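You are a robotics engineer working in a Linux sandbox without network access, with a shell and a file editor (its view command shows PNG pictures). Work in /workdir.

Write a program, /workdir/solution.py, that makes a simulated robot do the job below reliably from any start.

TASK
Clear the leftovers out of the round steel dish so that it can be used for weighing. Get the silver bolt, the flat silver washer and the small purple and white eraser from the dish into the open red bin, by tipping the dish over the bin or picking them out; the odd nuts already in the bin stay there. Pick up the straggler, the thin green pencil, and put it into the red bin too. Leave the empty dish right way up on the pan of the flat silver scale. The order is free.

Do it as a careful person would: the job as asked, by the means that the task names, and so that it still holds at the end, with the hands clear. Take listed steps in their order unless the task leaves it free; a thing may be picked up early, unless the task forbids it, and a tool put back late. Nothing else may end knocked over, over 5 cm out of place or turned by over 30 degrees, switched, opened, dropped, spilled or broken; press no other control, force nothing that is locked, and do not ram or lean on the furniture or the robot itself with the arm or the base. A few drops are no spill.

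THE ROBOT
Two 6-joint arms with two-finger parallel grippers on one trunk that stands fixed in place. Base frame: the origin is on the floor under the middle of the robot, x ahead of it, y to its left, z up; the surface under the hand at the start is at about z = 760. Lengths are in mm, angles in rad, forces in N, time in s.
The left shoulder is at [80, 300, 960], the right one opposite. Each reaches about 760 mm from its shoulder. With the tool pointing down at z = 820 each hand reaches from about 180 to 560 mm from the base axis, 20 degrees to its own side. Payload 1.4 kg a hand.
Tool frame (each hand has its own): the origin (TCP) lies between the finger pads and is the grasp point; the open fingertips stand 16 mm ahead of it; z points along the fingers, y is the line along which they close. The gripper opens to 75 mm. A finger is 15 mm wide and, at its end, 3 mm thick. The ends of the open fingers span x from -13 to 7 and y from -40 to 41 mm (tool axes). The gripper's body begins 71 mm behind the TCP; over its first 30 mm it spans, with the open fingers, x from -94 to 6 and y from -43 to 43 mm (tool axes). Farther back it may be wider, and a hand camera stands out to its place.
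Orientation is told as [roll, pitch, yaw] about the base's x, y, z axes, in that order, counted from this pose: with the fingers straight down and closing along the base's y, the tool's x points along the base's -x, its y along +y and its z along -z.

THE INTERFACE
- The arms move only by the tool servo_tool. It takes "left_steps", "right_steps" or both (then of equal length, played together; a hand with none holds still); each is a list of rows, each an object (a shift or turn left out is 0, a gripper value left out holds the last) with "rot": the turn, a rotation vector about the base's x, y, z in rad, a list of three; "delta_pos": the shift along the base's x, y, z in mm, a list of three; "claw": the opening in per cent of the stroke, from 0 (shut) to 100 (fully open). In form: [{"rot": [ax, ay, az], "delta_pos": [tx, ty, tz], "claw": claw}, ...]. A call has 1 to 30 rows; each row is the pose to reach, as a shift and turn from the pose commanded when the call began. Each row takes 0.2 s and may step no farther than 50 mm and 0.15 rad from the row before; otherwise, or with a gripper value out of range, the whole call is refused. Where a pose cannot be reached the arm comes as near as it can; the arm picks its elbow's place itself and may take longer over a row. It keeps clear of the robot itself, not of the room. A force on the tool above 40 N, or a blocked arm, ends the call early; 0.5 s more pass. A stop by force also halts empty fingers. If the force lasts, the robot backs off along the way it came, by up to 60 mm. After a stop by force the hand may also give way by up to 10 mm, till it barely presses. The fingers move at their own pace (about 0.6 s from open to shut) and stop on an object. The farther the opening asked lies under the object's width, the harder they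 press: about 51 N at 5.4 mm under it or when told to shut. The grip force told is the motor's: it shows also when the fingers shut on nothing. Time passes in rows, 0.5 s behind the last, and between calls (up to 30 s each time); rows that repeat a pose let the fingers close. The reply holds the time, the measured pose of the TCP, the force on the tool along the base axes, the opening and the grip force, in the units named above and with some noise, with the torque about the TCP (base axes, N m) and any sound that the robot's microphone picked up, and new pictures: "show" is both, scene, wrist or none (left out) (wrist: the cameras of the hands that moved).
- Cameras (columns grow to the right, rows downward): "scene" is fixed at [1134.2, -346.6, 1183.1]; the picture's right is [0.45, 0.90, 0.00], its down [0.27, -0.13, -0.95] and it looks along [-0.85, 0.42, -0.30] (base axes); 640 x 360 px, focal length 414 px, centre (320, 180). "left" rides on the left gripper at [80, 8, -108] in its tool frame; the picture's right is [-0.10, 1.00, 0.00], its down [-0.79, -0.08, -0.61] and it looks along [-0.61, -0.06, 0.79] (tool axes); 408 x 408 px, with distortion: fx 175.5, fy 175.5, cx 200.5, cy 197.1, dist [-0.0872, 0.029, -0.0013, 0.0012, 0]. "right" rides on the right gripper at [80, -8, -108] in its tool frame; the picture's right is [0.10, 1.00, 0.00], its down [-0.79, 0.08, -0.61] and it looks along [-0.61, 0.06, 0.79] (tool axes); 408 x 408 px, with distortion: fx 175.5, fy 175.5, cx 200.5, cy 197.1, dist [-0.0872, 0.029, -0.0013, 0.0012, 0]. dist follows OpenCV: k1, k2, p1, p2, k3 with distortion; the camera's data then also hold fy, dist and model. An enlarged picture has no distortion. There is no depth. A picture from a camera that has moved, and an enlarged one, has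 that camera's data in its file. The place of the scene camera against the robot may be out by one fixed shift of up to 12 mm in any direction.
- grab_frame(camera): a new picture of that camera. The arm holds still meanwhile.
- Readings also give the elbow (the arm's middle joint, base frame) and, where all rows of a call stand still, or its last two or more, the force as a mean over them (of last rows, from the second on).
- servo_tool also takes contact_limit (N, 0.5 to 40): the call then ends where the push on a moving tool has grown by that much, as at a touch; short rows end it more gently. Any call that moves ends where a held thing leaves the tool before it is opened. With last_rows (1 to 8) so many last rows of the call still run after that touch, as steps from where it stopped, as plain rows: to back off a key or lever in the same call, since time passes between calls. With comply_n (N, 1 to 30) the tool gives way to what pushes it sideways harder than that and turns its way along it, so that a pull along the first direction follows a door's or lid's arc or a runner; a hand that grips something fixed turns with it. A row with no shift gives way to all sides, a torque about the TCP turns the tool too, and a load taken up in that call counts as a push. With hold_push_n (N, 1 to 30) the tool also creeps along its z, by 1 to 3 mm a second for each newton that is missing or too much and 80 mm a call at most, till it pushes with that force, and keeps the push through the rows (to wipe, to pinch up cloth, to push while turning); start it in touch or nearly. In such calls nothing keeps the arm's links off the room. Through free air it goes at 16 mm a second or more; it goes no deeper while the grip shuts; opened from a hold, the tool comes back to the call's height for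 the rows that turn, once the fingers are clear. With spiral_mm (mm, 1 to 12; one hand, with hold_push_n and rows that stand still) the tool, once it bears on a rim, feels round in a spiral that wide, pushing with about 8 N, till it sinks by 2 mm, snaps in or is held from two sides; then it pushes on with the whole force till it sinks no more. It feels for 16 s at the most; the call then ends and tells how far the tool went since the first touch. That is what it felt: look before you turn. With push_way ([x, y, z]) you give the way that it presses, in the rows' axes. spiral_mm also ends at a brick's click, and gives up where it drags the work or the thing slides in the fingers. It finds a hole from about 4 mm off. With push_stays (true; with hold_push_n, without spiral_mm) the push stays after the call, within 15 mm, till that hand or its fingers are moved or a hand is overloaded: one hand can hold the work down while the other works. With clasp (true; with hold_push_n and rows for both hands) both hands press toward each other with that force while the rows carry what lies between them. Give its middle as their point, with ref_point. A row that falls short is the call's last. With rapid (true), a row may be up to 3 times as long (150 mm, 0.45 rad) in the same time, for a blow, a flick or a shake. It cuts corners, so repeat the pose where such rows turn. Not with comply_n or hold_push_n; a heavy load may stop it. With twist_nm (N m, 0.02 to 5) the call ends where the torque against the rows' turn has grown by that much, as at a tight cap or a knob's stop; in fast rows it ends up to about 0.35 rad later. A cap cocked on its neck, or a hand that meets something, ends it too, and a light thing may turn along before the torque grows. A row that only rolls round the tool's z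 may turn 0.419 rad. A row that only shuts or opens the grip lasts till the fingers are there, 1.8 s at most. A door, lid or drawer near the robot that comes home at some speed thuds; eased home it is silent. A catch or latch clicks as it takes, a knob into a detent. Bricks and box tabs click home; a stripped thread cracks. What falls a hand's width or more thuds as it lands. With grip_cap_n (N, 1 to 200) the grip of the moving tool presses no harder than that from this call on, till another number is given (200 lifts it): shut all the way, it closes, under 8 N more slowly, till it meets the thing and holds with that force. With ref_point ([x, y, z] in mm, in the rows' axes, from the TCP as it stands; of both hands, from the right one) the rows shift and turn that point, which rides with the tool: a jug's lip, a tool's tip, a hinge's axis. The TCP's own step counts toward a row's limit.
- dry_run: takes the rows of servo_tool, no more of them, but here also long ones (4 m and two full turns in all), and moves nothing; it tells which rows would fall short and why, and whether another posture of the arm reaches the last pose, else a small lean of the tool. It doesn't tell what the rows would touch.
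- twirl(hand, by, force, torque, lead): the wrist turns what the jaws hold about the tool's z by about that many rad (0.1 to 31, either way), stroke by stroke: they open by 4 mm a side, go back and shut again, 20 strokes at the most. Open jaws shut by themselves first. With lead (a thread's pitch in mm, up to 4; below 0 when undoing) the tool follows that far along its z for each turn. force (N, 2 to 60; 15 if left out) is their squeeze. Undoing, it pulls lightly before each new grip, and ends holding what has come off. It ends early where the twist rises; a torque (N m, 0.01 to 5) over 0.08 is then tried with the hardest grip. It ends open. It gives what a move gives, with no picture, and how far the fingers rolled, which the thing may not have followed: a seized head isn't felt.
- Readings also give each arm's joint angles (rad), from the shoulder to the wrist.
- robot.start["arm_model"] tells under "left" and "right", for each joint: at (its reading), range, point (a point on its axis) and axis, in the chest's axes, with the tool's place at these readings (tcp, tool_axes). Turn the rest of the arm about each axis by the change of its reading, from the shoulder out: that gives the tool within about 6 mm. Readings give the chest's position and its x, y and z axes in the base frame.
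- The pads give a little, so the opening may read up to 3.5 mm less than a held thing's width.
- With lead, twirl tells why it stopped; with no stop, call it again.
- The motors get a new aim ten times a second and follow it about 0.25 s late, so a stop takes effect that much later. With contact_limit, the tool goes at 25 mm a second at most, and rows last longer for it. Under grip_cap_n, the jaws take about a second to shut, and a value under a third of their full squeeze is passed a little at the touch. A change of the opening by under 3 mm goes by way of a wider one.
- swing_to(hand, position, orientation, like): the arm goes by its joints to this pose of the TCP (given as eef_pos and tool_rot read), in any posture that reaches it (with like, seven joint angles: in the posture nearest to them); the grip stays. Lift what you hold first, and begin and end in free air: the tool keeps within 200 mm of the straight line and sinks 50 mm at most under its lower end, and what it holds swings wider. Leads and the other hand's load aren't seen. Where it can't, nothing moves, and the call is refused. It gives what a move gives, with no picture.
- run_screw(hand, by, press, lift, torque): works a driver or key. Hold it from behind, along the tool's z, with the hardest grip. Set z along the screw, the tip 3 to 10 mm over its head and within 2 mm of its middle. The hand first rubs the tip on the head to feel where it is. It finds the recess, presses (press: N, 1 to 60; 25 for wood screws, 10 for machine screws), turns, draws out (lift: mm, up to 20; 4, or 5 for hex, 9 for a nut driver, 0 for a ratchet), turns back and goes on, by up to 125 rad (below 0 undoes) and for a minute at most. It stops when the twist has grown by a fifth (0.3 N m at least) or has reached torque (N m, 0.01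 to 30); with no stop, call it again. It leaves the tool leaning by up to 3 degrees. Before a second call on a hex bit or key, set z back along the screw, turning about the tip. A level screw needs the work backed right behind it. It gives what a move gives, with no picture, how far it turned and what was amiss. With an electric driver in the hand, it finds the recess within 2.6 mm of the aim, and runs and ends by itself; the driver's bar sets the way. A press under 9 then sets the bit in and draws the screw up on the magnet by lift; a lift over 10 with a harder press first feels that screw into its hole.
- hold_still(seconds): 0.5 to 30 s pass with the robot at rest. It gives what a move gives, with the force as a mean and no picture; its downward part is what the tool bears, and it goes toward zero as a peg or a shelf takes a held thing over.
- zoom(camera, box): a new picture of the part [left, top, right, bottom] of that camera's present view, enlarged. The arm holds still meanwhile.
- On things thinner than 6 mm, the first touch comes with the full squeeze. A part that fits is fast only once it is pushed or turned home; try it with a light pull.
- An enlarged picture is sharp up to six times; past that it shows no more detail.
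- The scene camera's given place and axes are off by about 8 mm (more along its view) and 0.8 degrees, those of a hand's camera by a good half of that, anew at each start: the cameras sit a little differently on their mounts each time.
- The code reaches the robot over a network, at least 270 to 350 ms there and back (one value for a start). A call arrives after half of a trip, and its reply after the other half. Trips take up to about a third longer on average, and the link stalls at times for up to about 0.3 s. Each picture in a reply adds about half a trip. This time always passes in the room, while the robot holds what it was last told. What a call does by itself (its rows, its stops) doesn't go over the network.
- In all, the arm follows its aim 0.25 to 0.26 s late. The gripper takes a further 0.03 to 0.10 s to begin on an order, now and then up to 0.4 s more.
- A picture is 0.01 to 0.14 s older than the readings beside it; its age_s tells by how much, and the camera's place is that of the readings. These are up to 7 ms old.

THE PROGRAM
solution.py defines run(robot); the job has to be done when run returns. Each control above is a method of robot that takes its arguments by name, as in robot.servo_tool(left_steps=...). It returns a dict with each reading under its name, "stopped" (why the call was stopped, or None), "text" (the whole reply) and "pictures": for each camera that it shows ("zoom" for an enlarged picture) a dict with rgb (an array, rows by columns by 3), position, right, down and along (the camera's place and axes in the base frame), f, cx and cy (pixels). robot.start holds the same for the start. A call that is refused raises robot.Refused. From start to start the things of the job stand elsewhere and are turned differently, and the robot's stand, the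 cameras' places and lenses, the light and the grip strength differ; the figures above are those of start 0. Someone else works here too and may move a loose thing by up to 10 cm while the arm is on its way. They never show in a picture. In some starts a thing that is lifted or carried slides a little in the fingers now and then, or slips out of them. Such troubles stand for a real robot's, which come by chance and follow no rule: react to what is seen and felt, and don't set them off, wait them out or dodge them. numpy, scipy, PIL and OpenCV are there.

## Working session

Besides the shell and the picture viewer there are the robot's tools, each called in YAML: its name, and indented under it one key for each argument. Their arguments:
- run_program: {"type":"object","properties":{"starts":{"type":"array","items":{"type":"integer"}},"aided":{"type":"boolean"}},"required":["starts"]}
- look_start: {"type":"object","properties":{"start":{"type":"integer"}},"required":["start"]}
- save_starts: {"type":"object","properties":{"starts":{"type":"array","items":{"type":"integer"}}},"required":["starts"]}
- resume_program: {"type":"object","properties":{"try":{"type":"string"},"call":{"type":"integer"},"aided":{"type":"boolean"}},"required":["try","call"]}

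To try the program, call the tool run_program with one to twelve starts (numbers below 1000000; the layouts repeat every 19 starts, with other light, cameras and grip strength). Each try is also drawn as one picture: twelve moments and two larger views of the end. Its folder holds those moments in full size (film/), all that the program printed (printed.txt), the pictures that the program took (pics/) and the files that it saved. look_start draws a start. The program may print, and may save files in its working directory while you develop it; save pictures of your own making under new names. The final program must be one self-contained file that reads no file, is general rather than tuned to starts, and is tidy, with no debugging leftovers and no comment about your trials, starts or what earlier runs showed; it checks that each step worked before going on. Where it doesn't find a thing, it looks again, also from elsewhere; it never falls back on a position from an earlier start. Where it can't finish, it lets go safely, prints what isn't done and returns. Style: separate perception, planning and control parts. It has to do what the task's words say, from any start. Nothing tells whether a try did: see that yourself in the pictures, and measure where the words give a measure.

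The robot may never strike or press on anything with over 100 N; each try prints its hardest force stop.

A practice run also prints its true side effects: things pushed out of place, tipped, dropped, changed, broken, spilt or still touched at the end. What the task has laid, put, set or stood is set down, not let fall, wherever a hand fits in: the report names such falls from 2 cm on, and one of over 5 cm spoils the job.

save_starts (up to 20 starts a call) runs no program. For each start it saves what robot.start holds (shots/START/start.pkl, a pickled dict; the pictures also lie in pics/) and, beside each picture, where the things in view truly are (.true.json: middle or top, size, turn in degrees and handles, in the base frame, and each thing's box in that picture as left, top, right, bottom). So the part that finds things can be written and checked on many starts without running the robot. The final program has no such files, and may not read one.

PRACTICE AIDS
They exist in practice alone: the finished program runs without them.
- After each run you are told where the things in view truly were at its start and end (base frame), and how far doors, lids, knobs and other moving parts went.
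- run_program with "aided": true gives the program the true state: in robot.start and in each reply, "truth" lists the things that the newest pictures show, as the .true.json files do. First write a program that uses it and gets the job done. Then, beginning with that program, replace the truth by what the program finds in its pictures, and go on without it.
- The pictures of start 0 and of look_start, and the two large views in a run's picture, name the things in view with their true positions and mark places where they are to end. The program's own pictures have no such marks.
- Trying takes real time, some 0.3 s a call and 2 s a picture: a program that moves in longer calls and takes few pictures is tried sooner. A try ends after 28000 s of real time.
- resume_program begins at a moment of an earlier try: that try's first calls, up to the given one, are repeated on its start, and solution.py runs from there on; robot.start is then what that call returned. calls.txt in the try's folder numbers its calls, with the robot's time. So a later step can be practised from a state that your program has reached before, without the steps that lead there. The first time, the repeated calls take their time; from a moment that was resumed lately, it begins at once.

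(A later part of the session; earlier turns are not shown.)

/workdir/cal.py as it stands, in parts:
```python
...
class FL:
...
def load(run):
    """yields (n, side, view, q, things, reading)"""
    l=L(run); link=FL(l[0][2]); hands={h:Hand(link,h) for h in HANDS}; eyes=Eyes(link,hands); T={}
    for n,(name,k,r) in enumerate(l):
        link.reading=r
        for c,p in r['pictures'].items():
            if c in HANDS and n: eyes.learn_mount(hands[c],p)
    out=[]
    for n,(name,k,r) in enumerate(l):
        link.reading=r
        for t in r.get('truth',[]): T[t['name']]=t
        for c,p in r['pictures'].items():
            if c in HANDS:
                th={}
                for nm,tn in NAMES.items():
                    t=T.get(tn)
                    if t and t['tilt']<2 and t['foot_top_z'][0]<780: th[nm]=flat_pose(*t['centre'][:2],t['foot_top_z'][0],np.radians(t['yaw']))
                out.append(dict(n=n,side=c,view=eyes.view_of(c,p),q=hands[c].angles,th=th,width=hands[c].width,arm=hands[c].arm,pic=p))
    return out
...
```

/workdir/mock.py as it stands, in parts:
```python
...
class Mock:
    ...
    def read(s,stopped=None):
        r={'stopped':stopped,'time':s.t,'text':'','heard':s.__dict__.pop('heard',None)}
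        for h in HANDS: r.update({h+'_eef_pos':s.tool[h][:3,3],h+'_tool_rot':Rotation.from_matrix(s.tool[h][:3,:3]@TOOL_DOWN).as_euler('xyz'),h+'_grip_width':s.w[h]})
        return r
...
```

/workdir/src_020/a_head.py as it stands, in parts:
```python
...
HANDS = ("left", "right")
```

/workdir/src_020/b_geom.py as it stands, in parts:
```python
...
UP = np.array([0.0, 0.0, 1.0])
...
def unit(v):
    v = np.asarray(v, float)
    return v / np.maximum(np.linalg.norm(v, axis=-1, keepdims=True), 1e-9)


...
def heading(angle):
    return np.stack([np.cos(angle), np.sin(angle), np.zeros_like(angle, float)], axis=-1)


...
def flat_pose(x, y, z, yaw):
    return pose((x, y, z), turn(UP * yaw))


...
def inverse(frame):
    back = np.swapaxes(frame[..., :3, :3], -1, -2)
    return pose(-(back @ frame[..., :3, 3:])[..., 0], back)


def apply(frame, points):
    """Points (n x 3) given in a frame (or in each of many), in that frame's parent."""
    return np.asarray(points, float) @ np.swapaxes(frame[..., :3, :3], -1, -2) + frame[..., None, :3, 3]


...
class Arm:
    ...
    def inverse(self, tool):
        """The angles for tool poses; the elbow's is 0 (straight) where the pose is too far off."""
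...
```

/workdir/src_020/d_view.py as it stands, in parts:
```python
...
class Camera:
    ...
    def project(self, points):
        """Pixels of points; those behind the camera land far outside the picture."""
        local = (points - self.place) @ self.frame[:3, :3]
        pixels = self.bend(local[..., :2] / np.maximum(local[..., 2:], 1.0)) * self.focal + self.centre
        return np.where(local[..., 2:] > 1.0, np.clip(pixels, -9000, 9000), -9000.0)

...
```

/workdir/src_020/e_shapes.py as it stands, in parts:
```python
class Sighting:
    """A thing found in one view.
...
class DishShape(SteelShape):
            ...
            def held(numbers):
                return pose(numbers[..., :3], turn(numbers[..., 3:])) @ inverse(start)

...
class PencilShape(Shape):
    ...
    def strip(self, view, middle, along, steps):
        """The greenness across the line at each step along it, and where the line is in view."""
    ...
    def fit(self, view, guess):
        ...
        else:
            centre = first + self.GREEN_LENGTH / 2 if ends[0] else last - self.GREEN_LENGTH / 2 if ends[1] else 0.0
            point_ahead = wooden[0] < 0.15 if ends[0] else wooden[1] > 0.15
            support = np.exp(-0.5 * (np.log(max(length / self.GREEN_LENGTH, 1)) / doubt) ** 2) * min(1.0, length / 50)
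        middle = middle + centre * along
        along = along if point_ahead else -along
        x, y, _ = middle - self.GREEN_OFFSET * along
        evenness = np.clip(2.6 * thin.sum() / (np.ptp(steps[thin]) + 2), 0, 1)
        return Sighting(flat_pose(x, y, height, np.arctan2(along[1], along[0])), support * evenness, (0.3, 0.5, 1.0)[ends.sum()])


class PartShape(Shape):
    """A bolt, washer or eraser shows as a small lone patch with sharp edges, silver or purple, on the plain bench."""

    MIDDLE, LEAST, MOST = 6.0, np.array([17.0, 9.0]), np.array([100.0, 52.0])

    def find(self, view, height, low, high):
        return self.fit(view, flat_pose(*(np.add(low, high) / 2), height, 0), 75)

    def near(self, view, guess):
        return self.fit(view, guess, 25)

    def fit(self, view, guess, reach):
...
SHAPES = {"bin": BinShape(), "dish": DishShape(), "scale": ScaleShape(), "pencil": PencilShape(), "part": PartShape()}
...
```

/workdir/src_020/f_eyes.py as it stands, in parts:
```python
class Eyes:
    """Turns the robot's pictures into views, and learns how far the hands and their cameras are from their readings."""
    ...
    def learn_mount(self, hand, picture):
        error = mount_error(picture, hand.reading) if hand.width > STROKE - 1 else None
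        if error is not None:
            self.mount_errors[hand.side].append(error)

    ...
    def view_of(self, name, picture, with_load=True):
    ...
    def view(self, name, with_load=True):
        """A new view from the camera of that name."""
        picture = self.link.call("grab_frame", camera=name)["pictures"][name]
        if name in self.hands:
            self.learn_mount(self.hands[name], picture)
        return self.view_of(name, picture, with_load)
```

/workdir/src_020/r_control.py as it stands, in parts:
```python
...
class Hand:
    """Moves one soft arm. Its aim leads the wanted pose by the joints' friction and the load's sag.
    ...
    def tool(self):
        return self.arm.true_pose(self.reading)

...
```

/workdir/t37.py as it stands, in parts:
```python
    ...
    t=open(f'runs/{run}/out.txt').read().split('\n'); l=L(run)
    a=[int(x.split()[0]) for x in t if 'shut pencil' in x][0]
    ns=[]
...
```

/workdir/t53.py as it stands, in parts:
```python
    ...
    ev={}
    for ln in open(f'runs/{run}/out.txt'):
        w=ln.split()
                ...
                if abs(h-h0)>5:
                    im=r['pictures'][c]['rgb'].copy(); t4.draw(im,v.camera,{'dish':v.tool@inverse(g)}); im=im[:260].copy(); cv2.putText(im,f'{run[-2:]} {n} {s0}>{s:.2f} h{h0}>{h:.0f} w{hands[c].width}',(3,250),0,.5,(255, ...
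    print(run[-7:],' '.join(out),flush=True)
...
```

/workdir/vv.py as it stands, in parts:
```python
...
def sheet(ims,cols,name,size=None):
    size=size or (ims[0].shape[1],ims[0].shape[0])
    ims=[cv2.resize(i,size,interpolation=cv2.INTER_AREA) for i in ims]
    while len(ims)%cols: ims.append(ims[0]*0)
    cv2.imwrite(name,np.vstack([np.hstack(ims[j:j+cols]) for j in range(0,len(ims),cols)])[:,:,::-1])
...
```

View /workdir/v/a.png

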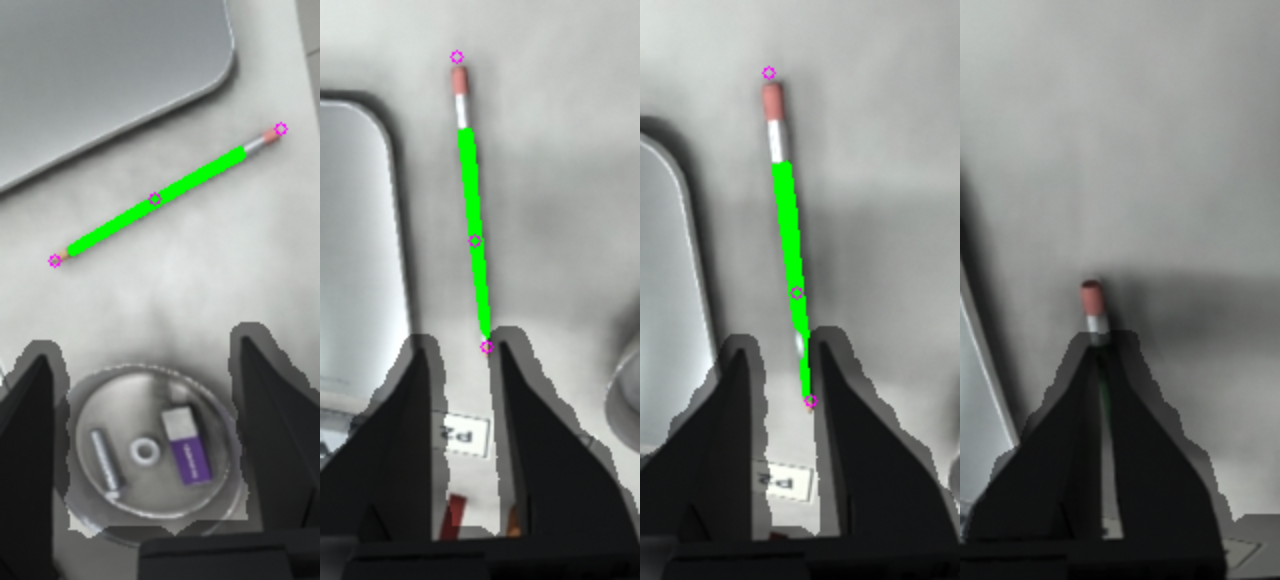

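```bash
cd /workdir && python - <<'E'
s=open('src/e_shapes.py').read()
s=s.replace('''        return Sighting(flat_pose(x, y, height, np.arctan2(along[1], along[0])), support * evenness, (0.3, 0.5, 1.0)[ends.sum()])
''','''        return Sighting(flat_pose(x, y, height, np.arctan2(along[1], along[0])), support * evenness, (0.3, 0.5, 1.0)[ends.sum()])

    def green_ahead(self, view, start, along):
        """The least and the most that the green of a held pencil may reach along a line from between the fingers."""
        steps = np.arange(0.0, 161.0, 2.0)
        _, green, in_view = self.strip(view, start, along, steps)
        shows = in_view & (green[:, 4:13].max(axis=1) > np.maximum(0.07, green[:, [0, -1]].max(axis=1) + 0.06))
        runs, _ = ndimage.label(ndimage.binary_dilation(shows, np.ones(9)))
        shows &= (runs == runs[np.argmax(shows)]) & (steps[np.argmax(shows)] < steps[np.argmax(in_view)] + 30)
        if shows.sum() < 3:
            return -30.0, steps[np.argmax(in_view)] + 6
        end = steps[shows][-1]
        return end, end if in_view[(steps > end) & (steps <= end + 6)].all() else steps[-1]
''')
open('src/e_shapes.py','w').write(s)
E
cat > t55.py <<'E'
"""held pencil: green reach vs truth"""
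from cal import *
ims=[]; rows=[]
for run in sys.argv[1:]:
    l=L(run); link=FL(l[0][2]); hands={h:Hand(link,h) for h in HANDS}; eyes=Eyes(link,hands); out=[]
    shut=[int(ln.split()[0]) for ln in open(f'runs/{run}/out.txt') if ' shut pencil' in ln]; held=None
    for n,(name,k,r) in enumerate(l):
        link.reading=r
        if n in shut:
            c=[x for x in k if x.endswith('steps')][0][:-6]; h=hands[c]
            if 3<h.width<11:
                across=h.tool[:3,1]; along=unit(np.cross(across,UP)); along*=np.sign(along@h.tool[:3,0]); held=(c,apply(inverse(h.tool),[apply(h.tool,[(0,0,16)])[0]+UP*4])[0],along@h.tool[:3,:3])
        if held and not 3<hands[held[0]].width<11: held=None
        if name=='grab_frame' and k['camera'] in HANDS:
            c=k['camera']; eyes.learn_mount(hands[c],r['pictures'][c])
            if held and c==held[0]:
                h=hands[c]; v=eyes.view_of(c,r['pictures'][c],False); st=apply(h.tool,[held[1]])[0]; al=h.tool[:3,:3]@held[2]
                lo,hi=SHAPES['pencil'].green_ahead(v,st,al); t=[t for t in r.get('truth',[]) if t['name']=='pencil']
                tr=(t[0]['centre']-st)@al if t else np.nan; pt=heading(np.radians(t[0]['yaw']))@al>0 if t else 0
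                out.append('%d:%.0f%s(%.0f%s)'%(n,lo-64,'' if lo==hi else '..%.0f'%(hi-64),tr,'+-'[int(pt)]))
                if lo==hi and abs(lo-64-tr)>17:
                    im=r['pictures'][c]['rgb'].copy(); cv2.circle(im,tuple(int(x) for x in v.camera.project(st+al*lo)),4,(255,0,255)); im=im[:210,120:280].copy(); cv2.putText(im,f'{run[-2:]} {n}',(3,12),0,.5,(255,255,0)); ims.append(im)
    print(run[-2:],' '.join(out),flush=True)
if ims: sheet(ims,8,'v/a.png')
E
cd runs; A=$(ls -d 019_* 015_* 01[1234]_* | grep -v start46); cd ..; python t55.py $A 2>&1 | cut -c1-150
```

```text
13 19:-32(-29+) 23:-30(-30+) 25:-32(-32+)
14 19:-14(-11+) 22:-14(-11+) 26:-14(-7+)
15 79:-30(-30+) 82:-28(-30+) 84:-28(-24+)
16 63:-30(-29+) 66:-30(-31+) 70:-28(-30+)
17 93:14(4-) 115:-10(-19-) 136:-14(-11+) 140:-34(-16+) 143:-14(-11+) 145:-34(-15+) 147:-16(-11+)
18 23:-20(-19+) 26:-22(-13+) 28:-22(-15+)
27 131:42(25+) 157:-12(-17+) 160:-12(-11+) 163:-12(-12+)
28 19:10(7-) 22:10(9-) 25:10(4-)
38 22:-12(-7+) 25:-12(-5+) 28:-14(-7+)
39 19:-14(-21-) 22:-14(-20-) 24:-14(-23-)
41 23:-2(6+) 26:-2(2+) 29:-4(3+)
42 20:-32(-33+) 23:-30(-25+) 27:-32(-25+)
43 19:26(15-) 22:26(13-) 24:26(6-) 26:26(15-)
44 20:-8(-19-) 23:-6(-15-) 25:-8(-15-)
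45 19:0(2+) 22:0(-7+) 24:0(3+)
47 19:-2(-14-) 22:-2(-17-)
48 195:14(8-) 216:10(5-) 219:12(5-)
49 19:4(-3-) 22:6(-6-)
51 18:-30(-28+) 21:-32(-30+)
57 20:-12(-8+) 23:-14(-10+)
58 18:-4(-13-) 21:-4(-13-)
66 19:0(-8-) 22:-2(-11-)
43 18:18(13-) 21:18(11-)
50 120:12(4-) 123:10(5-)
52 32:-34(-31+) 35:-32(-27+)
54 80:-94..-36(-49+) 83:-94..-36(-49+)
55 103:18(9-) 125:-20(-29-) 128:-22(-29-)
59 32:-16(-13+) 35:-16(-12+)
62 18:26(14-) 21:24(13-)
65 102:38(21+) 124:-28(-39+) 127:-28(-33+)
67 75:12(8-) 78:14(8-) 83:12(8-)
68 18:16(10-) 21:16(6-) 26:-94..-38(7-)
69 80:22(9-) 98:26(17-) 101:26(19-) 106:26(17-)
70 30:16(21+) 33:16(20+) 38:16(22+)
71 117:0(1+) 139:-32(-28+) 142:-32(-24+) 147:-32(-26+)
73 78:-28(-28+) 81:-26(-28+) 86:-28(-29+)
74 98:14(5-) 118:-12(-19-) 121:-12(-19-) 126:-12(-19-)
76 18:-16(-14+) 21:-18(-15+) 26:-94..-32(-15+)
80 24:-38(-39+) 27:-38(-33+) 32:-38(-34+)
84 101:34(24+) 124:-6(-10+) 127:-8(-9+) 132:-10(-9+)
```

```bash
cd /workdir && diff -r src src_020; cmp solution.py final_020.py && echo same; wc -l solution.py src/*; cat src/s_job.py
```

```text
diff -r src/e_shapes.py src_020/e_shapes.py
357,368d356
<     def green_ahead(self, view, start, along):
<         """The least and the most that the green of a held pencil may reach along a line from between the fingers."""
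<         steps = np.arange(0.0, 161.0, 2.0)
<         _, green, in_view = self.strip(view, start, along, steps)
<         shows = in_view & (green[:, 4:13].max(axis=1) > np.maximum(0.07, green[:, [0, -1]].max(axis=1) + 0.06))
<         runs, _ = ndimage.label(ndimage.binary_dilation(shows, np.ones(9)))
<         shows &= (runs == runs[np.argmax(shows)]) & (steps[np.argmax(shows)] < steps[np.argmax(in_view)] + 30)
<         if shows.sum() < 3:
<             return -30.0, steps[np.argmax(in_view)] + 6
<         end = steps[shows][-1]
<         return end, end if in_view[(steps > end) & (steps <= end + 6)].all() else steps[-1]
< 
same
  2029 solution.py
    13 src/a_head.py
   172 src/b_geom.py
    67 src/c_things.py
   170 src/d_view.py
   467 src/e_shapes.py
    53 src/f_eyes.py
   344 src/p_plan.py
   156 src/r_control.py
   621 src/s_job.py
  4092 total


class Arms:
    """Gets the two hands about, clear of each other and of the things whose poses are known."""

    def __init__(self, link, things):
        self.hands = {side: Hand(link, side) for side in HANDS}
        self.things, self.tried_grasps, self.keep_upright = things, [], True

    def other(self, hand):
        return next(other for other in self.hands.values() if other is not hand)

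    def planner(self, hand, among_arms=False):
        return Planner(hand.arm, self.things, self.other(hand).balls()[::3] if among_arms else None, self.tried_grasps)

    def carried(self, hand):
        """The balls of a hand's load, and the axis of the tool that has to stay up for it."""
        if hand.load is None:
            return None, None
        return hand.load.balls, inverse(hand.load.grip)[:3, 2] if hand.load.name == "dish" and self.keep_upright else None

    def travel(self, hand, goal, opening=None):
        """Moves through free air; where no way is found, it tries once more from higher up."""
        load, upright = self.carried(hand)
        for _ in range(2):
            way = self.planner(hand, True).way(hand.tool, goal, max(hand.width, opening or 0), load, upright)
            if way is not None:
                hand.follow(way, opening)
                return
            self.rise(hand)
        raise Setback(f"no clear way for the {hand.side} hand")

    def rise(self, hand):
        hand.follow(self.planner(hand).way_out(hand.tool, hand.width, self.carried(hand)[0]), rows=5)

    def park(self, *hands):
        for hand in hands or self.hands.values():
            parking = self.planner(hand).parking()
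            if gap(hand.tool, parking)[0] > 30:
                self.travel(hand, parking, STROKE)


# ======================================================================================
# The job
# ======================================================================================

class Lookout:
    """Keeps the poses of the standing things up to date, by taking the cameras to where they see them."""

    BENCH = ((-100, -500), (750, 720))
    GOOD = {"bin": 0.3, "dish": 0.68, "scale": 0.7, "pencil": 0.4, "part": 0.7}
    CLEAR = {"bin": 0.45, "scale": 0.8}
    DISTANCE = {"bin": 340.0, "dish": 250.0, "scale": 320.0, "pencil": 270.0, "part": 230.0}
    MOST_SPECKS, STRAY_RANGE = 200, 230.0

    def __init__(self, link, arms, things):
        self.arms, self.things = arms, things
        self.eyes = Eyes(link, arms.hands)
        self.first_views = [self.eyes.view_of("scene", link.reading["pictures"]["scene"])]

    def is_over(self, name, frame):
        """Whether a pose lies within the footprint of the bin or the scale."""
        size = BIN_SIZE if name == "bin" else SCALE_SIZE
        return name in self.things and np.all(np.abs(inverse(self.things[name]) @ frame)[:2, 3] < size[:2] / 2)

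    def is_on_open_bench(self, frame):
        return not self.is_over("bin", frame) and Obstacles(self.things).distance(frame[None, None, :3, 3], 0.0)[0] > 18

    def level_at(self, frame):
        """The height of what a thing at that place stands on."""
        return TABLE + SCALE_SIZE[2] * self.is_over("scale", frame)

    def levelled(self, name, frame):
        return flat_pose(*frame[:2, 3], TABLE if name in ("bin", "scale") else self.level_at(frame), yaw_of(frame))

    def survey(self):
        """Raises both hands, and finds the things roughly with the scene camera."""
        for hand in self.arms.hands.values():
            hand.slide(shifted(hand.tool, UP * max(TABLE + 245 - hand.tool[2, 3], 1)), 30)
        self.arms.park()
        self.first_views.append(self.eyes.view("scene"))
        for name in ("bin", "dish", "scale", "pencil"):
            best = max((SHAPES[name].find(view, TABLE, *self.BENCH) for view in self.first_views), key=weight)
            trace(self, "spot", name, best, self.first_views[-1])
            if weight(best) > 0.8 * self.GOOD[name]:
                self.things[name] = flat_pose(*best.frame[:2, 3], TABLE, yaw_of(best.frame))

    def plan_view(self, hand, name, frame, near=None, earlier=(), farther=0.0):
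        return self.arms.planner(hand).look(
            apply(frame, KEY_POINTS[name]), self.DISTANCE[name] + farther, self.eyes.hand_camera(hand), hand.balls_in_view(),
            hand.tool if near is None else near, *self.arms.carried(hand), earlier)

    def best_viewer(self, name):
        return max(self.arms.hands.values(), key=lambda hand: self.plan_view(hand, name, self.things[name])[0])

    def view_of(self, hand, name, frame, **how):
        """Takes a hand's camera to where it sees a thing at that pose well, and gives the view."""
        self.arms.park(self.arms.other(hand))
        merit, tool = self.plan_view(hand, name, frame, **how)
        if not np.isfinite(merit):
            raise Setback(f"no view of the {name}")
        self.arms.travel(hand, tool, None if hand.load else STROKE)
        return self.eyes.view(hand.side)

    def spot(self, name, view, around, reach=130.0):
        """The sighting of a thing within reach of a pose, or None if the view does not show it clearly."""
        sighting = SHAPES[name].find(view, around[2, 3], around[:2, 3] - reach, around[:2, 3] + reach)
        trace(self, "spot", name, sighting, view)
        if weight(sighting) >= self.GOOD[name] and np.abs(sighting.frame - around)[:2, 3].max() < reach + 40:
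            return sighting
        return None

    def leads(self, hand, name):
        """Where a thing may be: where it last was, where the scene camera sees it, where a search finds it."""
        if name in self.things:
            yield self.things[name]
        if hand.load is None:
            self.arms.park(hand)
        sighting = SHAPES[name].find(self.eyes.view("scene"), TABLE, *self.BENCH)
        if weight(sighting) > 0.6 * self.GOOD[name]:
            yield sighting.frame
        for searcher in self.arms.hands.values() if hand.load is None else ():
            for place in self.arms.planner(searcher).search_places():
                sighting = self.spot(name, self.view_of(searcher, "scale", place, farther=40), place, 230)
                if sighting:
                    yield sighting.frame

    def inspect(self, hand, name, lead, near=None, earlier=()):
        """Looks at a place from up to three sides, until the thing shows well. Gives the view and the sighting, or None."""
        found, earlier = None, list(earlier)
        for tries in range(3):
            lead = self.levelled(name, lead)
            view = self.view_of(hand, name, lead, near=near, earlier=earlier)
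            sighting = self.spot(name, view, shifted(lead, UP * self.eyes.sag(hand)))
            earlier.append(view.camera.place)
            if sighting:
                if sighting.weight > self.CLEAR.get(name, np.inf):
                    self.eyes.learn_pose(hand, sighting, lead[2, 3])
                    trace(self, "tilt", hand.side, np.degrees(hand.arm.tilt), self.eyes.sag(hand))
                found, lead = (view, sighting), sighting.frame
                self.things[name] = lead
            if (sighting and sighting.seen > 0.7) or (found is None and tries == 1):
                break
        return found

    def locate(self, hand, name, **how):
        """Finds a thing with a hand's camera. Gives the view and the sighting."""
        for lead in self.leads(hand, name):
            found = self.inspect(hand, name, lead, **how)
            if found:
                return found
        raise Setback(f"the {name} was not found")

    def track(self, hand, name):
        """Corrects the pose of a thing that lies under the hand, and gives the shift."""
        view, before = self.eyes.view(hand.side), self.things[name]
        sighting, close = self.spot(name, view, before), SHAPES[name].near(view, before)
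        trace(self, "spot", name, close, view)
        if weight(close) > max(0.9 * self.GOOD[name], weight(sighting) - 0.1):
            sighting = close
        if sighting is None:
            raise Setback(f"the {name} is not under the hand")
        yaw = 0.0 if name == "dish" else wrap(2 * (yaw_of(sighting.frame) - yaw_of(before))) / 2
        now = self.things[name] = flat_pose(*sighting.frame[:3, 3], yaw_of(before) + yaw)
        if np.linalg.norm((now - before)[:2, 3]) > 40 or abs(yaw) > 0.2:
            raise Setback(f"the {name} has moved")
        return now @ inverse(before)

    def confirm(self, hand, name):
        """Looks past the load at the bin or the scale, and tells whether it shows where it is thought to be."""
        view, before = self.eyes.view(hand.side), self.things[name]
        sighting = SHAPES[name].near(view, before)
        trace(self, "spot", name, sighting, view)
        if sighting is None or sighting.support < self.GOOD[name] or sighting.seen < 0.3:
            return False
        distance, angle = gap(sighting.frame, before)
        trace(self, "confirm", name, distance, angle)
        if distance > 35 or angle > 0.15:
            return False
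        if sighting.weight > self.CLEAR[name] and sighting.seen > 0.65:
            self.things[name] = sighting.frame
        return True

    def check_load(self, hand):
        """Makes sure that the load is still held, and takes note of how the dish hangs."""
        load = hand.load
        trace(self, "hold", load.name, hand.width)
        if hand.lost_load:
            raise Setback(f"the {load.name} slipped out")
        if load.name == "dish":
            grip, support = SHAPES["dish"].fit_held(self.eyes.view(hand.side, False), load.grip)
            trace(self, "held", support, load.grip, grip)
            if support > 0.6:
                load.grip = grip

    def dish_contents(self, hand, earlier=()):
        """The view, and the points where it shows something on the floor of the standing dish."""
        view, sighting = self.locate(hand, "dish", earlier=earlier)
        contents = SHAPES["dish"].contents(view, sighting.seeming(view))
        trace(self, "contents", len(contents))
        return view, apply(inverse(view.misread(-sighting.tilt[:2])), contents)

    def dish_off_pan(self, hand):
        """How far the dish stands from the middle of the pan, both seen in one view; infinite if it does not show there."""
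        earlier = []
        for _ in range(3):
            view, scale = self.locate(hand, "scale", earlier=earlier)
            dish = self.spot("dish", view, scale.frame @ pose(SCALE_PAN))
            if dish:
                self.things["dish"] = dish.frame
                rim = apply(dish.seeming(view), [UP * DISH_HEIGHT])[0]
                eye, rim = apply(inverse(scale.seeming(view)), [view.camera.place, rim]) - SCALE_PAN - UP * DISH_HEIGHT
                return np.linalg.norm(eye + (rim - eye) * eye[2] / (eye[2] - rim[2]))
            earlier.append(view.camera.place)
        return np.inf

    def shows_in_dish(self, hand):
        """Whether something shows in the dish from three sides; what the steel mirrors changes with the side."""
        earlier = []
        for _ in range(3):
            view, contents = self.dish_contents(hand, earlier)
            if len(contents) <= self.MOST_SPECKS:
                return False
            earlier.append(view.camera.place)
        return True

    def shows_in_bin(self, hand, name):
        """Whether the pencil's green or the eraser's purple shows in the bin, seen from up to three sides."""
        earlier = []
        for _ in range(3):
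            view, sighting = self.locate(hand, "bin", earlier=earlier)
            count = SHAPES["bin"].shows_inside(view, sighting.seeming(view), view.green > 0.085 if name == "pencil" else view.purple)
            trace(self, "in bin", name, count)
            if count >= 15:
                return True
            earlier.append(view.camera.place)
        return False

    def find_stray(self, hand, dish_spot):
        """Whether a part lies where the dish has stood, or has turned up near its way to the bin; takes note of its pose."""
        self.things.pop("part", None)
        self.arms.park()
        way = np.linspace(dish_spot, self.things["bin"][:3, 3], 6)
        solids = [apply(self.things[name], KEY_POINTS[name]) for name in ("bin", "scale", "dish") if name in self.things]
        leads = newcomers(self.first_views[-1], self.eyes.view("scene"), solids)
        leads = [lead for lead in leads if np.linalg.norm(way - lead, axis=1).min() < self.STRAY_RANGE]
        trace(self, "leads", np.array(leads))
        for lead in [dish_spot] + leads[:3]:
            place = flat_pose(*lead[:2], TABLE, 0)
            sighting = self.spot("part", self.view_of(hand, "part", place), shifted(place, UP * self.eyes.sag(hand)))
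            if sighting and self.is_on_open_bench(sighting.frame):
                self.things["part"] = sighting.frame
                return True
        return False


class Handler:
    """Picks things up, sets them down, and tips the dish."""

    HIGHEST_TOUCH = {"dish": 15.0, "pencil": 28.0, "part": 28.0}
    LEAST_RIM_HELD = 11.0

    def __init__(self, arms, lookout, things):
        self.arms, self.lookout, self.things = arms, lookout, things
        self.pours = 0

    def pick(self, hand, name, tool, grip):
        """Comes down on a grasp in stages, aims anew at each, then grips the thing and lifts it."""
        self.arms.tried_grasps.append(tool)
        self.arms.travel(hand, hover_over(tool, Planner.HOVERS[0]), OPENINGS[name])
        for height in Planner.HOVERS:
            for _ in range(3):
                hand.settle(hover_over(tool, height), 4.0)
                before, tool = tool, self.lookout.track(hand, name) @ tool
                if hand.arm.slack(hand.arm.inverse(tool)) < 0.02:
                    raise Setback(f"the {name} lies farther off than it seemed")
                if gap(before, tool)[0] < height / 6:
< truncated lines 305-326 >
... the {name}")
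        if name == "dish":
            hand.ease()
        hand.set_opening(0)
        trace(self, "shut", name, hand.width)
        if not GRIP_WIDTHS[name][0] < hand.width < GRIP_WIDTHS[name][1]:
            hand.release(OPENINGS[name])
            raise Setback(f"the fingers missed the {name}")

    def holds_well(self, hand):
        """Whether the load is held well enough to go on; a dish that has slid to its brim is not."""
        self.lookout.check_load(hand)
        return hand.load.name != "dish" or apply(hand.load.grip, [(0, 0, FINGERTIP)])[0, 2] <= DISH_HEIGHT - self.LEAST_RIM_HELD

    def undo_lift(self, hand):
        """Lowers the load onto the place that it is lifted from."""
        hand.slide(shifted(hand.load.taken_at, UP * 35))
        self.let_down(hand, shifted(hand.load.taken_at, UP * 25), deepest=70.0)

    def pencil_grip(self, hand):
        """How the pencil lies between the fingers that have just shut on it."""
        tips, pencil = apply(hand.tool, [(0, 0, FINGERTIP)])[0], self.things["pencil"]
        sighting = self.lookout.spot("pencil", self.lookout.eyes.view(hand.side), shifted(pencil, UP * (tips[2] - pencil[2, 3])))
        across = hand.tool[:3, 1]
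        along = unit(np.cross(across, UP))
        middle = tips + along * np.clip(((sighting.frame if sighting else pencil)[:3, 3] - tips) @ along, -65, 65)
        return inverse(pose(middle, np.column_stack([along, across, np.cross(along, across)]))) @ hand.tool

    def set_down(self, hand, frames_now, ground=None):
        """Sets the load down at one of the poses that frames_now gives; ground names the thing to set it on."""
        def plan(near=None):
            merit, tool = self.arms.planner(hand).place(hand.load.name, hand.load.grip, frames_now(), near)
            trace(self, "place", merit)
            if not np.isfinite(merit):
                raise Setback(f"the {hand.side} hand cannot set the {hand.load.name} down there")
            return tool

        tool = plan()
        for _ in range(4):
            self.arms.travel(hand, shifted(tool, UP * 45))
            self.lookout.check_load(hand)
            if ground and not self.lookout.confirm(hand, ground):
                self.lookout.locate(hand, ground)
                ground = None
            tool = plan(tool)
            distance, angle = gap(hand.tool, shifted(tool, UP * 45))
            if distance < 40 and angle < 0.35:
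                break
        else:
            raise Setback(f"the place for the {hand.load.name} keeps changing")
        hand.slide(shifted(tool, UP * 25))
        hand.settle(shifted(tool, UP * np.clip(hand.tool[2, 3] - tool[2, 3], 10, 25)), 3.0)
        self.let_down(hand, tool)
        hand.slide(hover_over(hand.tool, 55), 12)

    def let_down(self, hand, tool, deepest=40.0):
        """Lowers the load until it stands, and lets go of it."""
        met = hand.touch_down(tool, deepest)
        trace(self, "met", met)
        if met is None:
            raise Setback(f"the {hand.load.name} met no ground")
        self.leave(hand, OPENINGS[hand.load.name])

    def leave(self, hand, opening):
        self.things[hand.load.name] = self.lookout.levelled(hand.load.name, hand.tool @ inverse(hand.load.grip))
        hand.release(opening)

    def lay_in_bin(self, hand):
        """Lowers the load onto what lies in the bin, without pressing on it, and leaves it there."""
        name = hand.load.name
        for located in (False, True):
            bin_frame = self.things["bin"]
            _, low, over = self.arms.planner(hand).into_bin(name, hand.load.grip, self.pours > 0)
            trace(self, "into bin", _)
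            if low is None:
                raise Setback("the hand does not fit into the bin")
            self.arms.travel(hand, over)
            hand.settle(over, 12.0)
            if self.lookout.confirm(hand, "bin") or located:
                break
            self.lookout.locate(hand, "bin", near=over)
        low, over = self.things["bin"] @ inverse(bin_frame) @ np.array([low, over])
        self.lookout.check_load(hand)
        hand.follow(blend(over, shifted(low, UP * 40), 18))
        hand.slide(shifted(low, UP * 22), 8)
        hand.touch_down(shifted(low, UP * 20), deepest=20.0)
        trace(self, "laid", hand, low)
        self.leave(hand, OPENINGS_IN_BIN[name])
        hand.follow(blend(hand.tool, over, 12), rows=7)

    def line_up_pour(self, hand):
        """Brings the held dish to the start of a pour that suits how it hangs and where the bin shows; gives that pour."""
        located = False
        for _ in range(5):
            grip, bin_frame = hand.load.grip, self.things["bin"]
            _, path = self.arms.planner(hand).pour(grip)
            trace(self, "pour", _)
            if path is None:
                raise Setback("no way to tip the dish over the bin")
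            self.arms.travel(hand, path[0])
            hand.settle(path[0], 4.0)
            if not self.holds_well(hand):
                raise Setback("the dish has slid in the fingers")
            if not self.lookout.confirm(hand, "bin") and not located:
                located = self.lookout.locate(hand, "bin")
            elif gap(grip, hand.load.grip)[1] < 0.12 and gap(bin_frame, self.things["bin"])[0] < 15:
                return path
        raise Setback("the dish does not come to rest over the bin")

    def pour(self, hand):
        """Tips the held dish past upright over the bin and rights it; once more if nothing is heard to land."""
        thuds = hand.link.thuds
        for _ in range(2):
            path = self.line_up_pour(hand)
            hand.follow(path, rows=8)
            hand.follow(path[-1:].repeat(4, axis=0))
            trace(self, "poured")
            hand.follow(path[::-2], rows=12)
            self.lookout.check_load(hand)
            if hand.link.thuds > thuds:
                break
        self.pours += 1

    def put_back(self, hand):
        """Sets the load down where it came from, if need be just as it was taken."""
        load = hand.load
        frames = all_round(load.origin[:3, 3]) if load.name == "dish" else load.origin[None]
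        if np.isfinite(self.arms.planner(hand).place(load.name, load.grip, frames)[0]):
            self.set_down(hand, lambda: frames)
        else:
            self.arms.travel(hand, shifted(load.taken_at, UP * LIFT))
            self.undo_lift(hand)
            self.arms.rise(hand)

    def make_safe(self, hand):
        """Leaves the hand empty and in free air."""
        if hand.lost_load:
            self.things[hand.load.name] = self.lookout.levelled(hand.load.name, hand.tool @ inverse(hand.load.grip))
            hand.load = None
        if hand.load is None and hand.width < 20:
            hand.release(OPENINGS["dish"])
        if hand.tool[2, 3] < TABLE + 140:
            self.arms.rise(hand)
        if hand.load is not None:
            self.put_back(hand)

    def let_go(self):
        """The last resort: lowers what a hand still holds straight down until it stands."""
        for hand in self.arms.hands.values():
            if hand.load is not None and not hand.lost_load:
                self.let_down(hand, hand.tool, deepest=hand.tool[2, 3] - TABLE + 20)
                self.arms.rise(hand)


class Job:
    """Works through the goals; after a setback it makes the hands safe and goes on from what it sees."""

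    MOST_SETBACKS = 8
    EASY, FAIR = -1.2, -1.5
    MOST_OFF_PAN = 25.0

    def __init__(self, robot):
        self.link, self.things = Link(robot), {}
        self.arms = Arms(self.link, self.things)
        self.lookout = Lookout(self.link, self.arms, self.things)
        self.handler = Handler(self.arms, self.lookout, self.things)
        self.left = self.arms.hands["left"]
        self.emptied = self.placed = self.pencil_laid = self.eraser_seen = self.upset = False
        self.free_spot, self.placings = None, 0

    def pan(self):
        return apply(self.things["scale"], SCALE_PAN[None])[0]

    # ---- taking things ----

    def plan_grasp(self, hand, name, spot, for_bin=False):
        """Looks at a thing, and plans the grasp for what is to be done with it."""
        if name == "dish":
            _, contents = self.lookout.dish_contents(hand)
        else:
            contents = ()
            self.lookout.locate(hand, name)
        plan = self.arms.planner(hand).grasp(name, spot, for_bin, contents)
        trace(self, "plan", hand.side, name, plan[0])
        return plan

    def take(self, hand, name, plan):
        _, tool, grip = plan
        if tool is None:
            raise Setback(f"the {name} is out of the {hand.side} hand's reach")
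        if name == "dish" and self.lookout.level_at(self.things[name]) == TABLE:
            self.free_spot = self.things[name][:3, 3]
        self.placed &= name != "dish"
        self.handler.pick(hand, name, tool, grip)

    def take_for(self, name, spot_now):
        """Whichever hand can best set a thing down at a spot takes it; gives that hand."""
        hand = max(self.arms.hands.values(), key=lambda hand: self.arms.planner(hand).grasp(name, spot_now())[0])
        self.lookout.locate(hand, "scale")
        self.take(hand, name, self.plan_grasp(hand, name, spot_now()))
        return hand

    def bring_closer(self, name):
        """Moves a thing to where the dish has stood; only the left hand reaches the bin, and it reaches there too."""
        self.handler.set_down(self.take_for(name, lambda: self.free_spot), lambda: all_round(self.free_spot))

    def is_far(self, name):
        return self.free_spot is not None and np.linalg.norm((self.things[name][:3, 3] - self.free_spot)[:2]) > 60

    # ---- the pencil ----

    def move_pencil(self, only_if_easy):
        """A pencil that lies awkwardly waits until the dish has made room for laying it closer."""
        self.lookout.locate(self.left, "bin")
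        plan = self.plan_grasp(self.left, "pencil", None, True)
        if self.lookout.is_over("bin", self.things["pencil"]):
            self.pencil_laid = True
        elif plan[0] >= self.EASY or not only_if_easy:
            if plan[0] < self.FAIR and self.placed and self.is_far("pencil"):
                self.bring_closer("pencil")
                plan = self.plan_grasp(self.left, "pencil", None, True)
            self.take(self.left, "pencil", plan)
            self.handler.lay_in_bin(self.left)
            self.pencil_laid = True

    def settle_pencil(self, only_if_easy=False):
        """Does what is left to do with the pencil, and checks that it shows in the bin."""
        if not self.pencil_laid:
            self.move_pencil(only_if_easy)
        if self.pencil_laid and not self.lookout.shows_in_bin(self.left, "pencil"):
            self.pencil_laid = False
            raise Setback("the pencil does not show in the bin")

    # ---- the dish ----

    def empty_dish(self):
        self.lookout.locate(self.left, "bin")
        if "scale" not in self.things or not self.lookout.inspect(self.left, "scale", self.things["scale"]):
            self.lookout.locate(self.arms.hands["right"], "scale")
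        self.arms.keep_upright = True
        if self.placed:
            self.bring_closer("dish")
        self.take(self.left, "dish", self.plan_grasp(self.left, "dish", self.pan(), True))
        self.handler.pour(self.left)
        self.emptied, self.arms.keep_upright = True, False

    def move_dish(self):
        """The hand that has poured goes on to the scale; if that is too far, the other one takes over on the table."""
        if not self.emptied:
            self.empty_dish()
            if self.arms.planner(self.left).place("dish", self.left.load.grip, all_round(self.pan()))[0] < self.EASY:
                self.handler.set_down(self.left, lambda: all_round(self.free_spot))
        if not self.placed:
            hand = self.left if self.left.load else self.take_for("dish", self.pan)
            self.handler.set_down(hand, lambda: all_round(self.pan()), "scale")
            self.placed, self.placings = True, self.placings + 1

    def settle_dish(self):
        """Does what is left to do with the dish, and checks that it stands on the pan with nothing in it."""
        self.move_dish()
        hand = self.lookout.best_viewer("scale")
        off_pan, leftovers = self.lookout.dish_off_pan(hand), self.lookout.shows_in_dish(hand)
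        trace(self, "off pan", off_pan)
        if off_pan > self.MOST_OFF_PAN + 8 * (self.placings > 1):
            self.placed = False
            raise Setback("the dish is not on the middle of the pan")
        if leftovers:
            self.emptied = self.handler.pours > 2
            raise Setback("something still shows in the dish")

    # ---- the whole ----

    def gather_strays(self):
        """Puts parts that have got onto the bench into the bin."""
        for _ in range(4):
            if self.free_spot is None or not self.lookout.find_stray(self.left, self.free_spot):
                return
            self.take(self.left, "part", self.arms.planner(self.left).grasp("part", None, True))
            self.handler.lay_in_bin(self.left)
        raise Setback("a part still lies on the bench")

    def check_bin(self):
        self.eraser_seen = self.eraser_seen or self.lookout.shows_in_bin(self.left, "eraser")

    def attempt(self, goal, *arguments):
        """Tries for a goal until it is reached or has failed too often; tells whether it was reached."""
        for _ in range(self.MOST_SETBACKS):
            try:
                for hand in self.arms.hands.values() if self.upset else ():
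                    self.handler.make_safe(hand)
                self.upset = False
                goal(*arguments)
                return True
            except Setback as setback:
                print(f"setback: {setback}")
                trace(self, "SETBACK", setback)
                self.upset = True
        return False

    def do(self):
        self.attempt(self.lookout.survey)
        pencil_done = self.attempt(self.settle_pencil, True) and self.pencil_laid
        dish_done = self.attempt(self.settle_dish)
        if not pencil_done:
            self.attempt(self.check_bin)
            pencil_done = self.attempt(self.settle_pencil)
            dish_done = self.attempt(self.settle_dish)
        if not self.attempt(self.gather_strays):
            print("not done: a part lies on the bench")
        self.attempt(self.check_bin)
        if not self.attempt(self.arms.park):
            self.upset = False
            self.attempt(self.handler.let_go)
        if not self.eraser_seen:
            print("not done: the eraser does not show in the bin")
        if not pencil_done:
            print("not done: the pencil is not in the bin")
        if not dish_done:
            print("not done: the dish is not empty" if self.placed else "not done: the dish is not on the scale")


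def run(robot):
    Job(robot).do()
```

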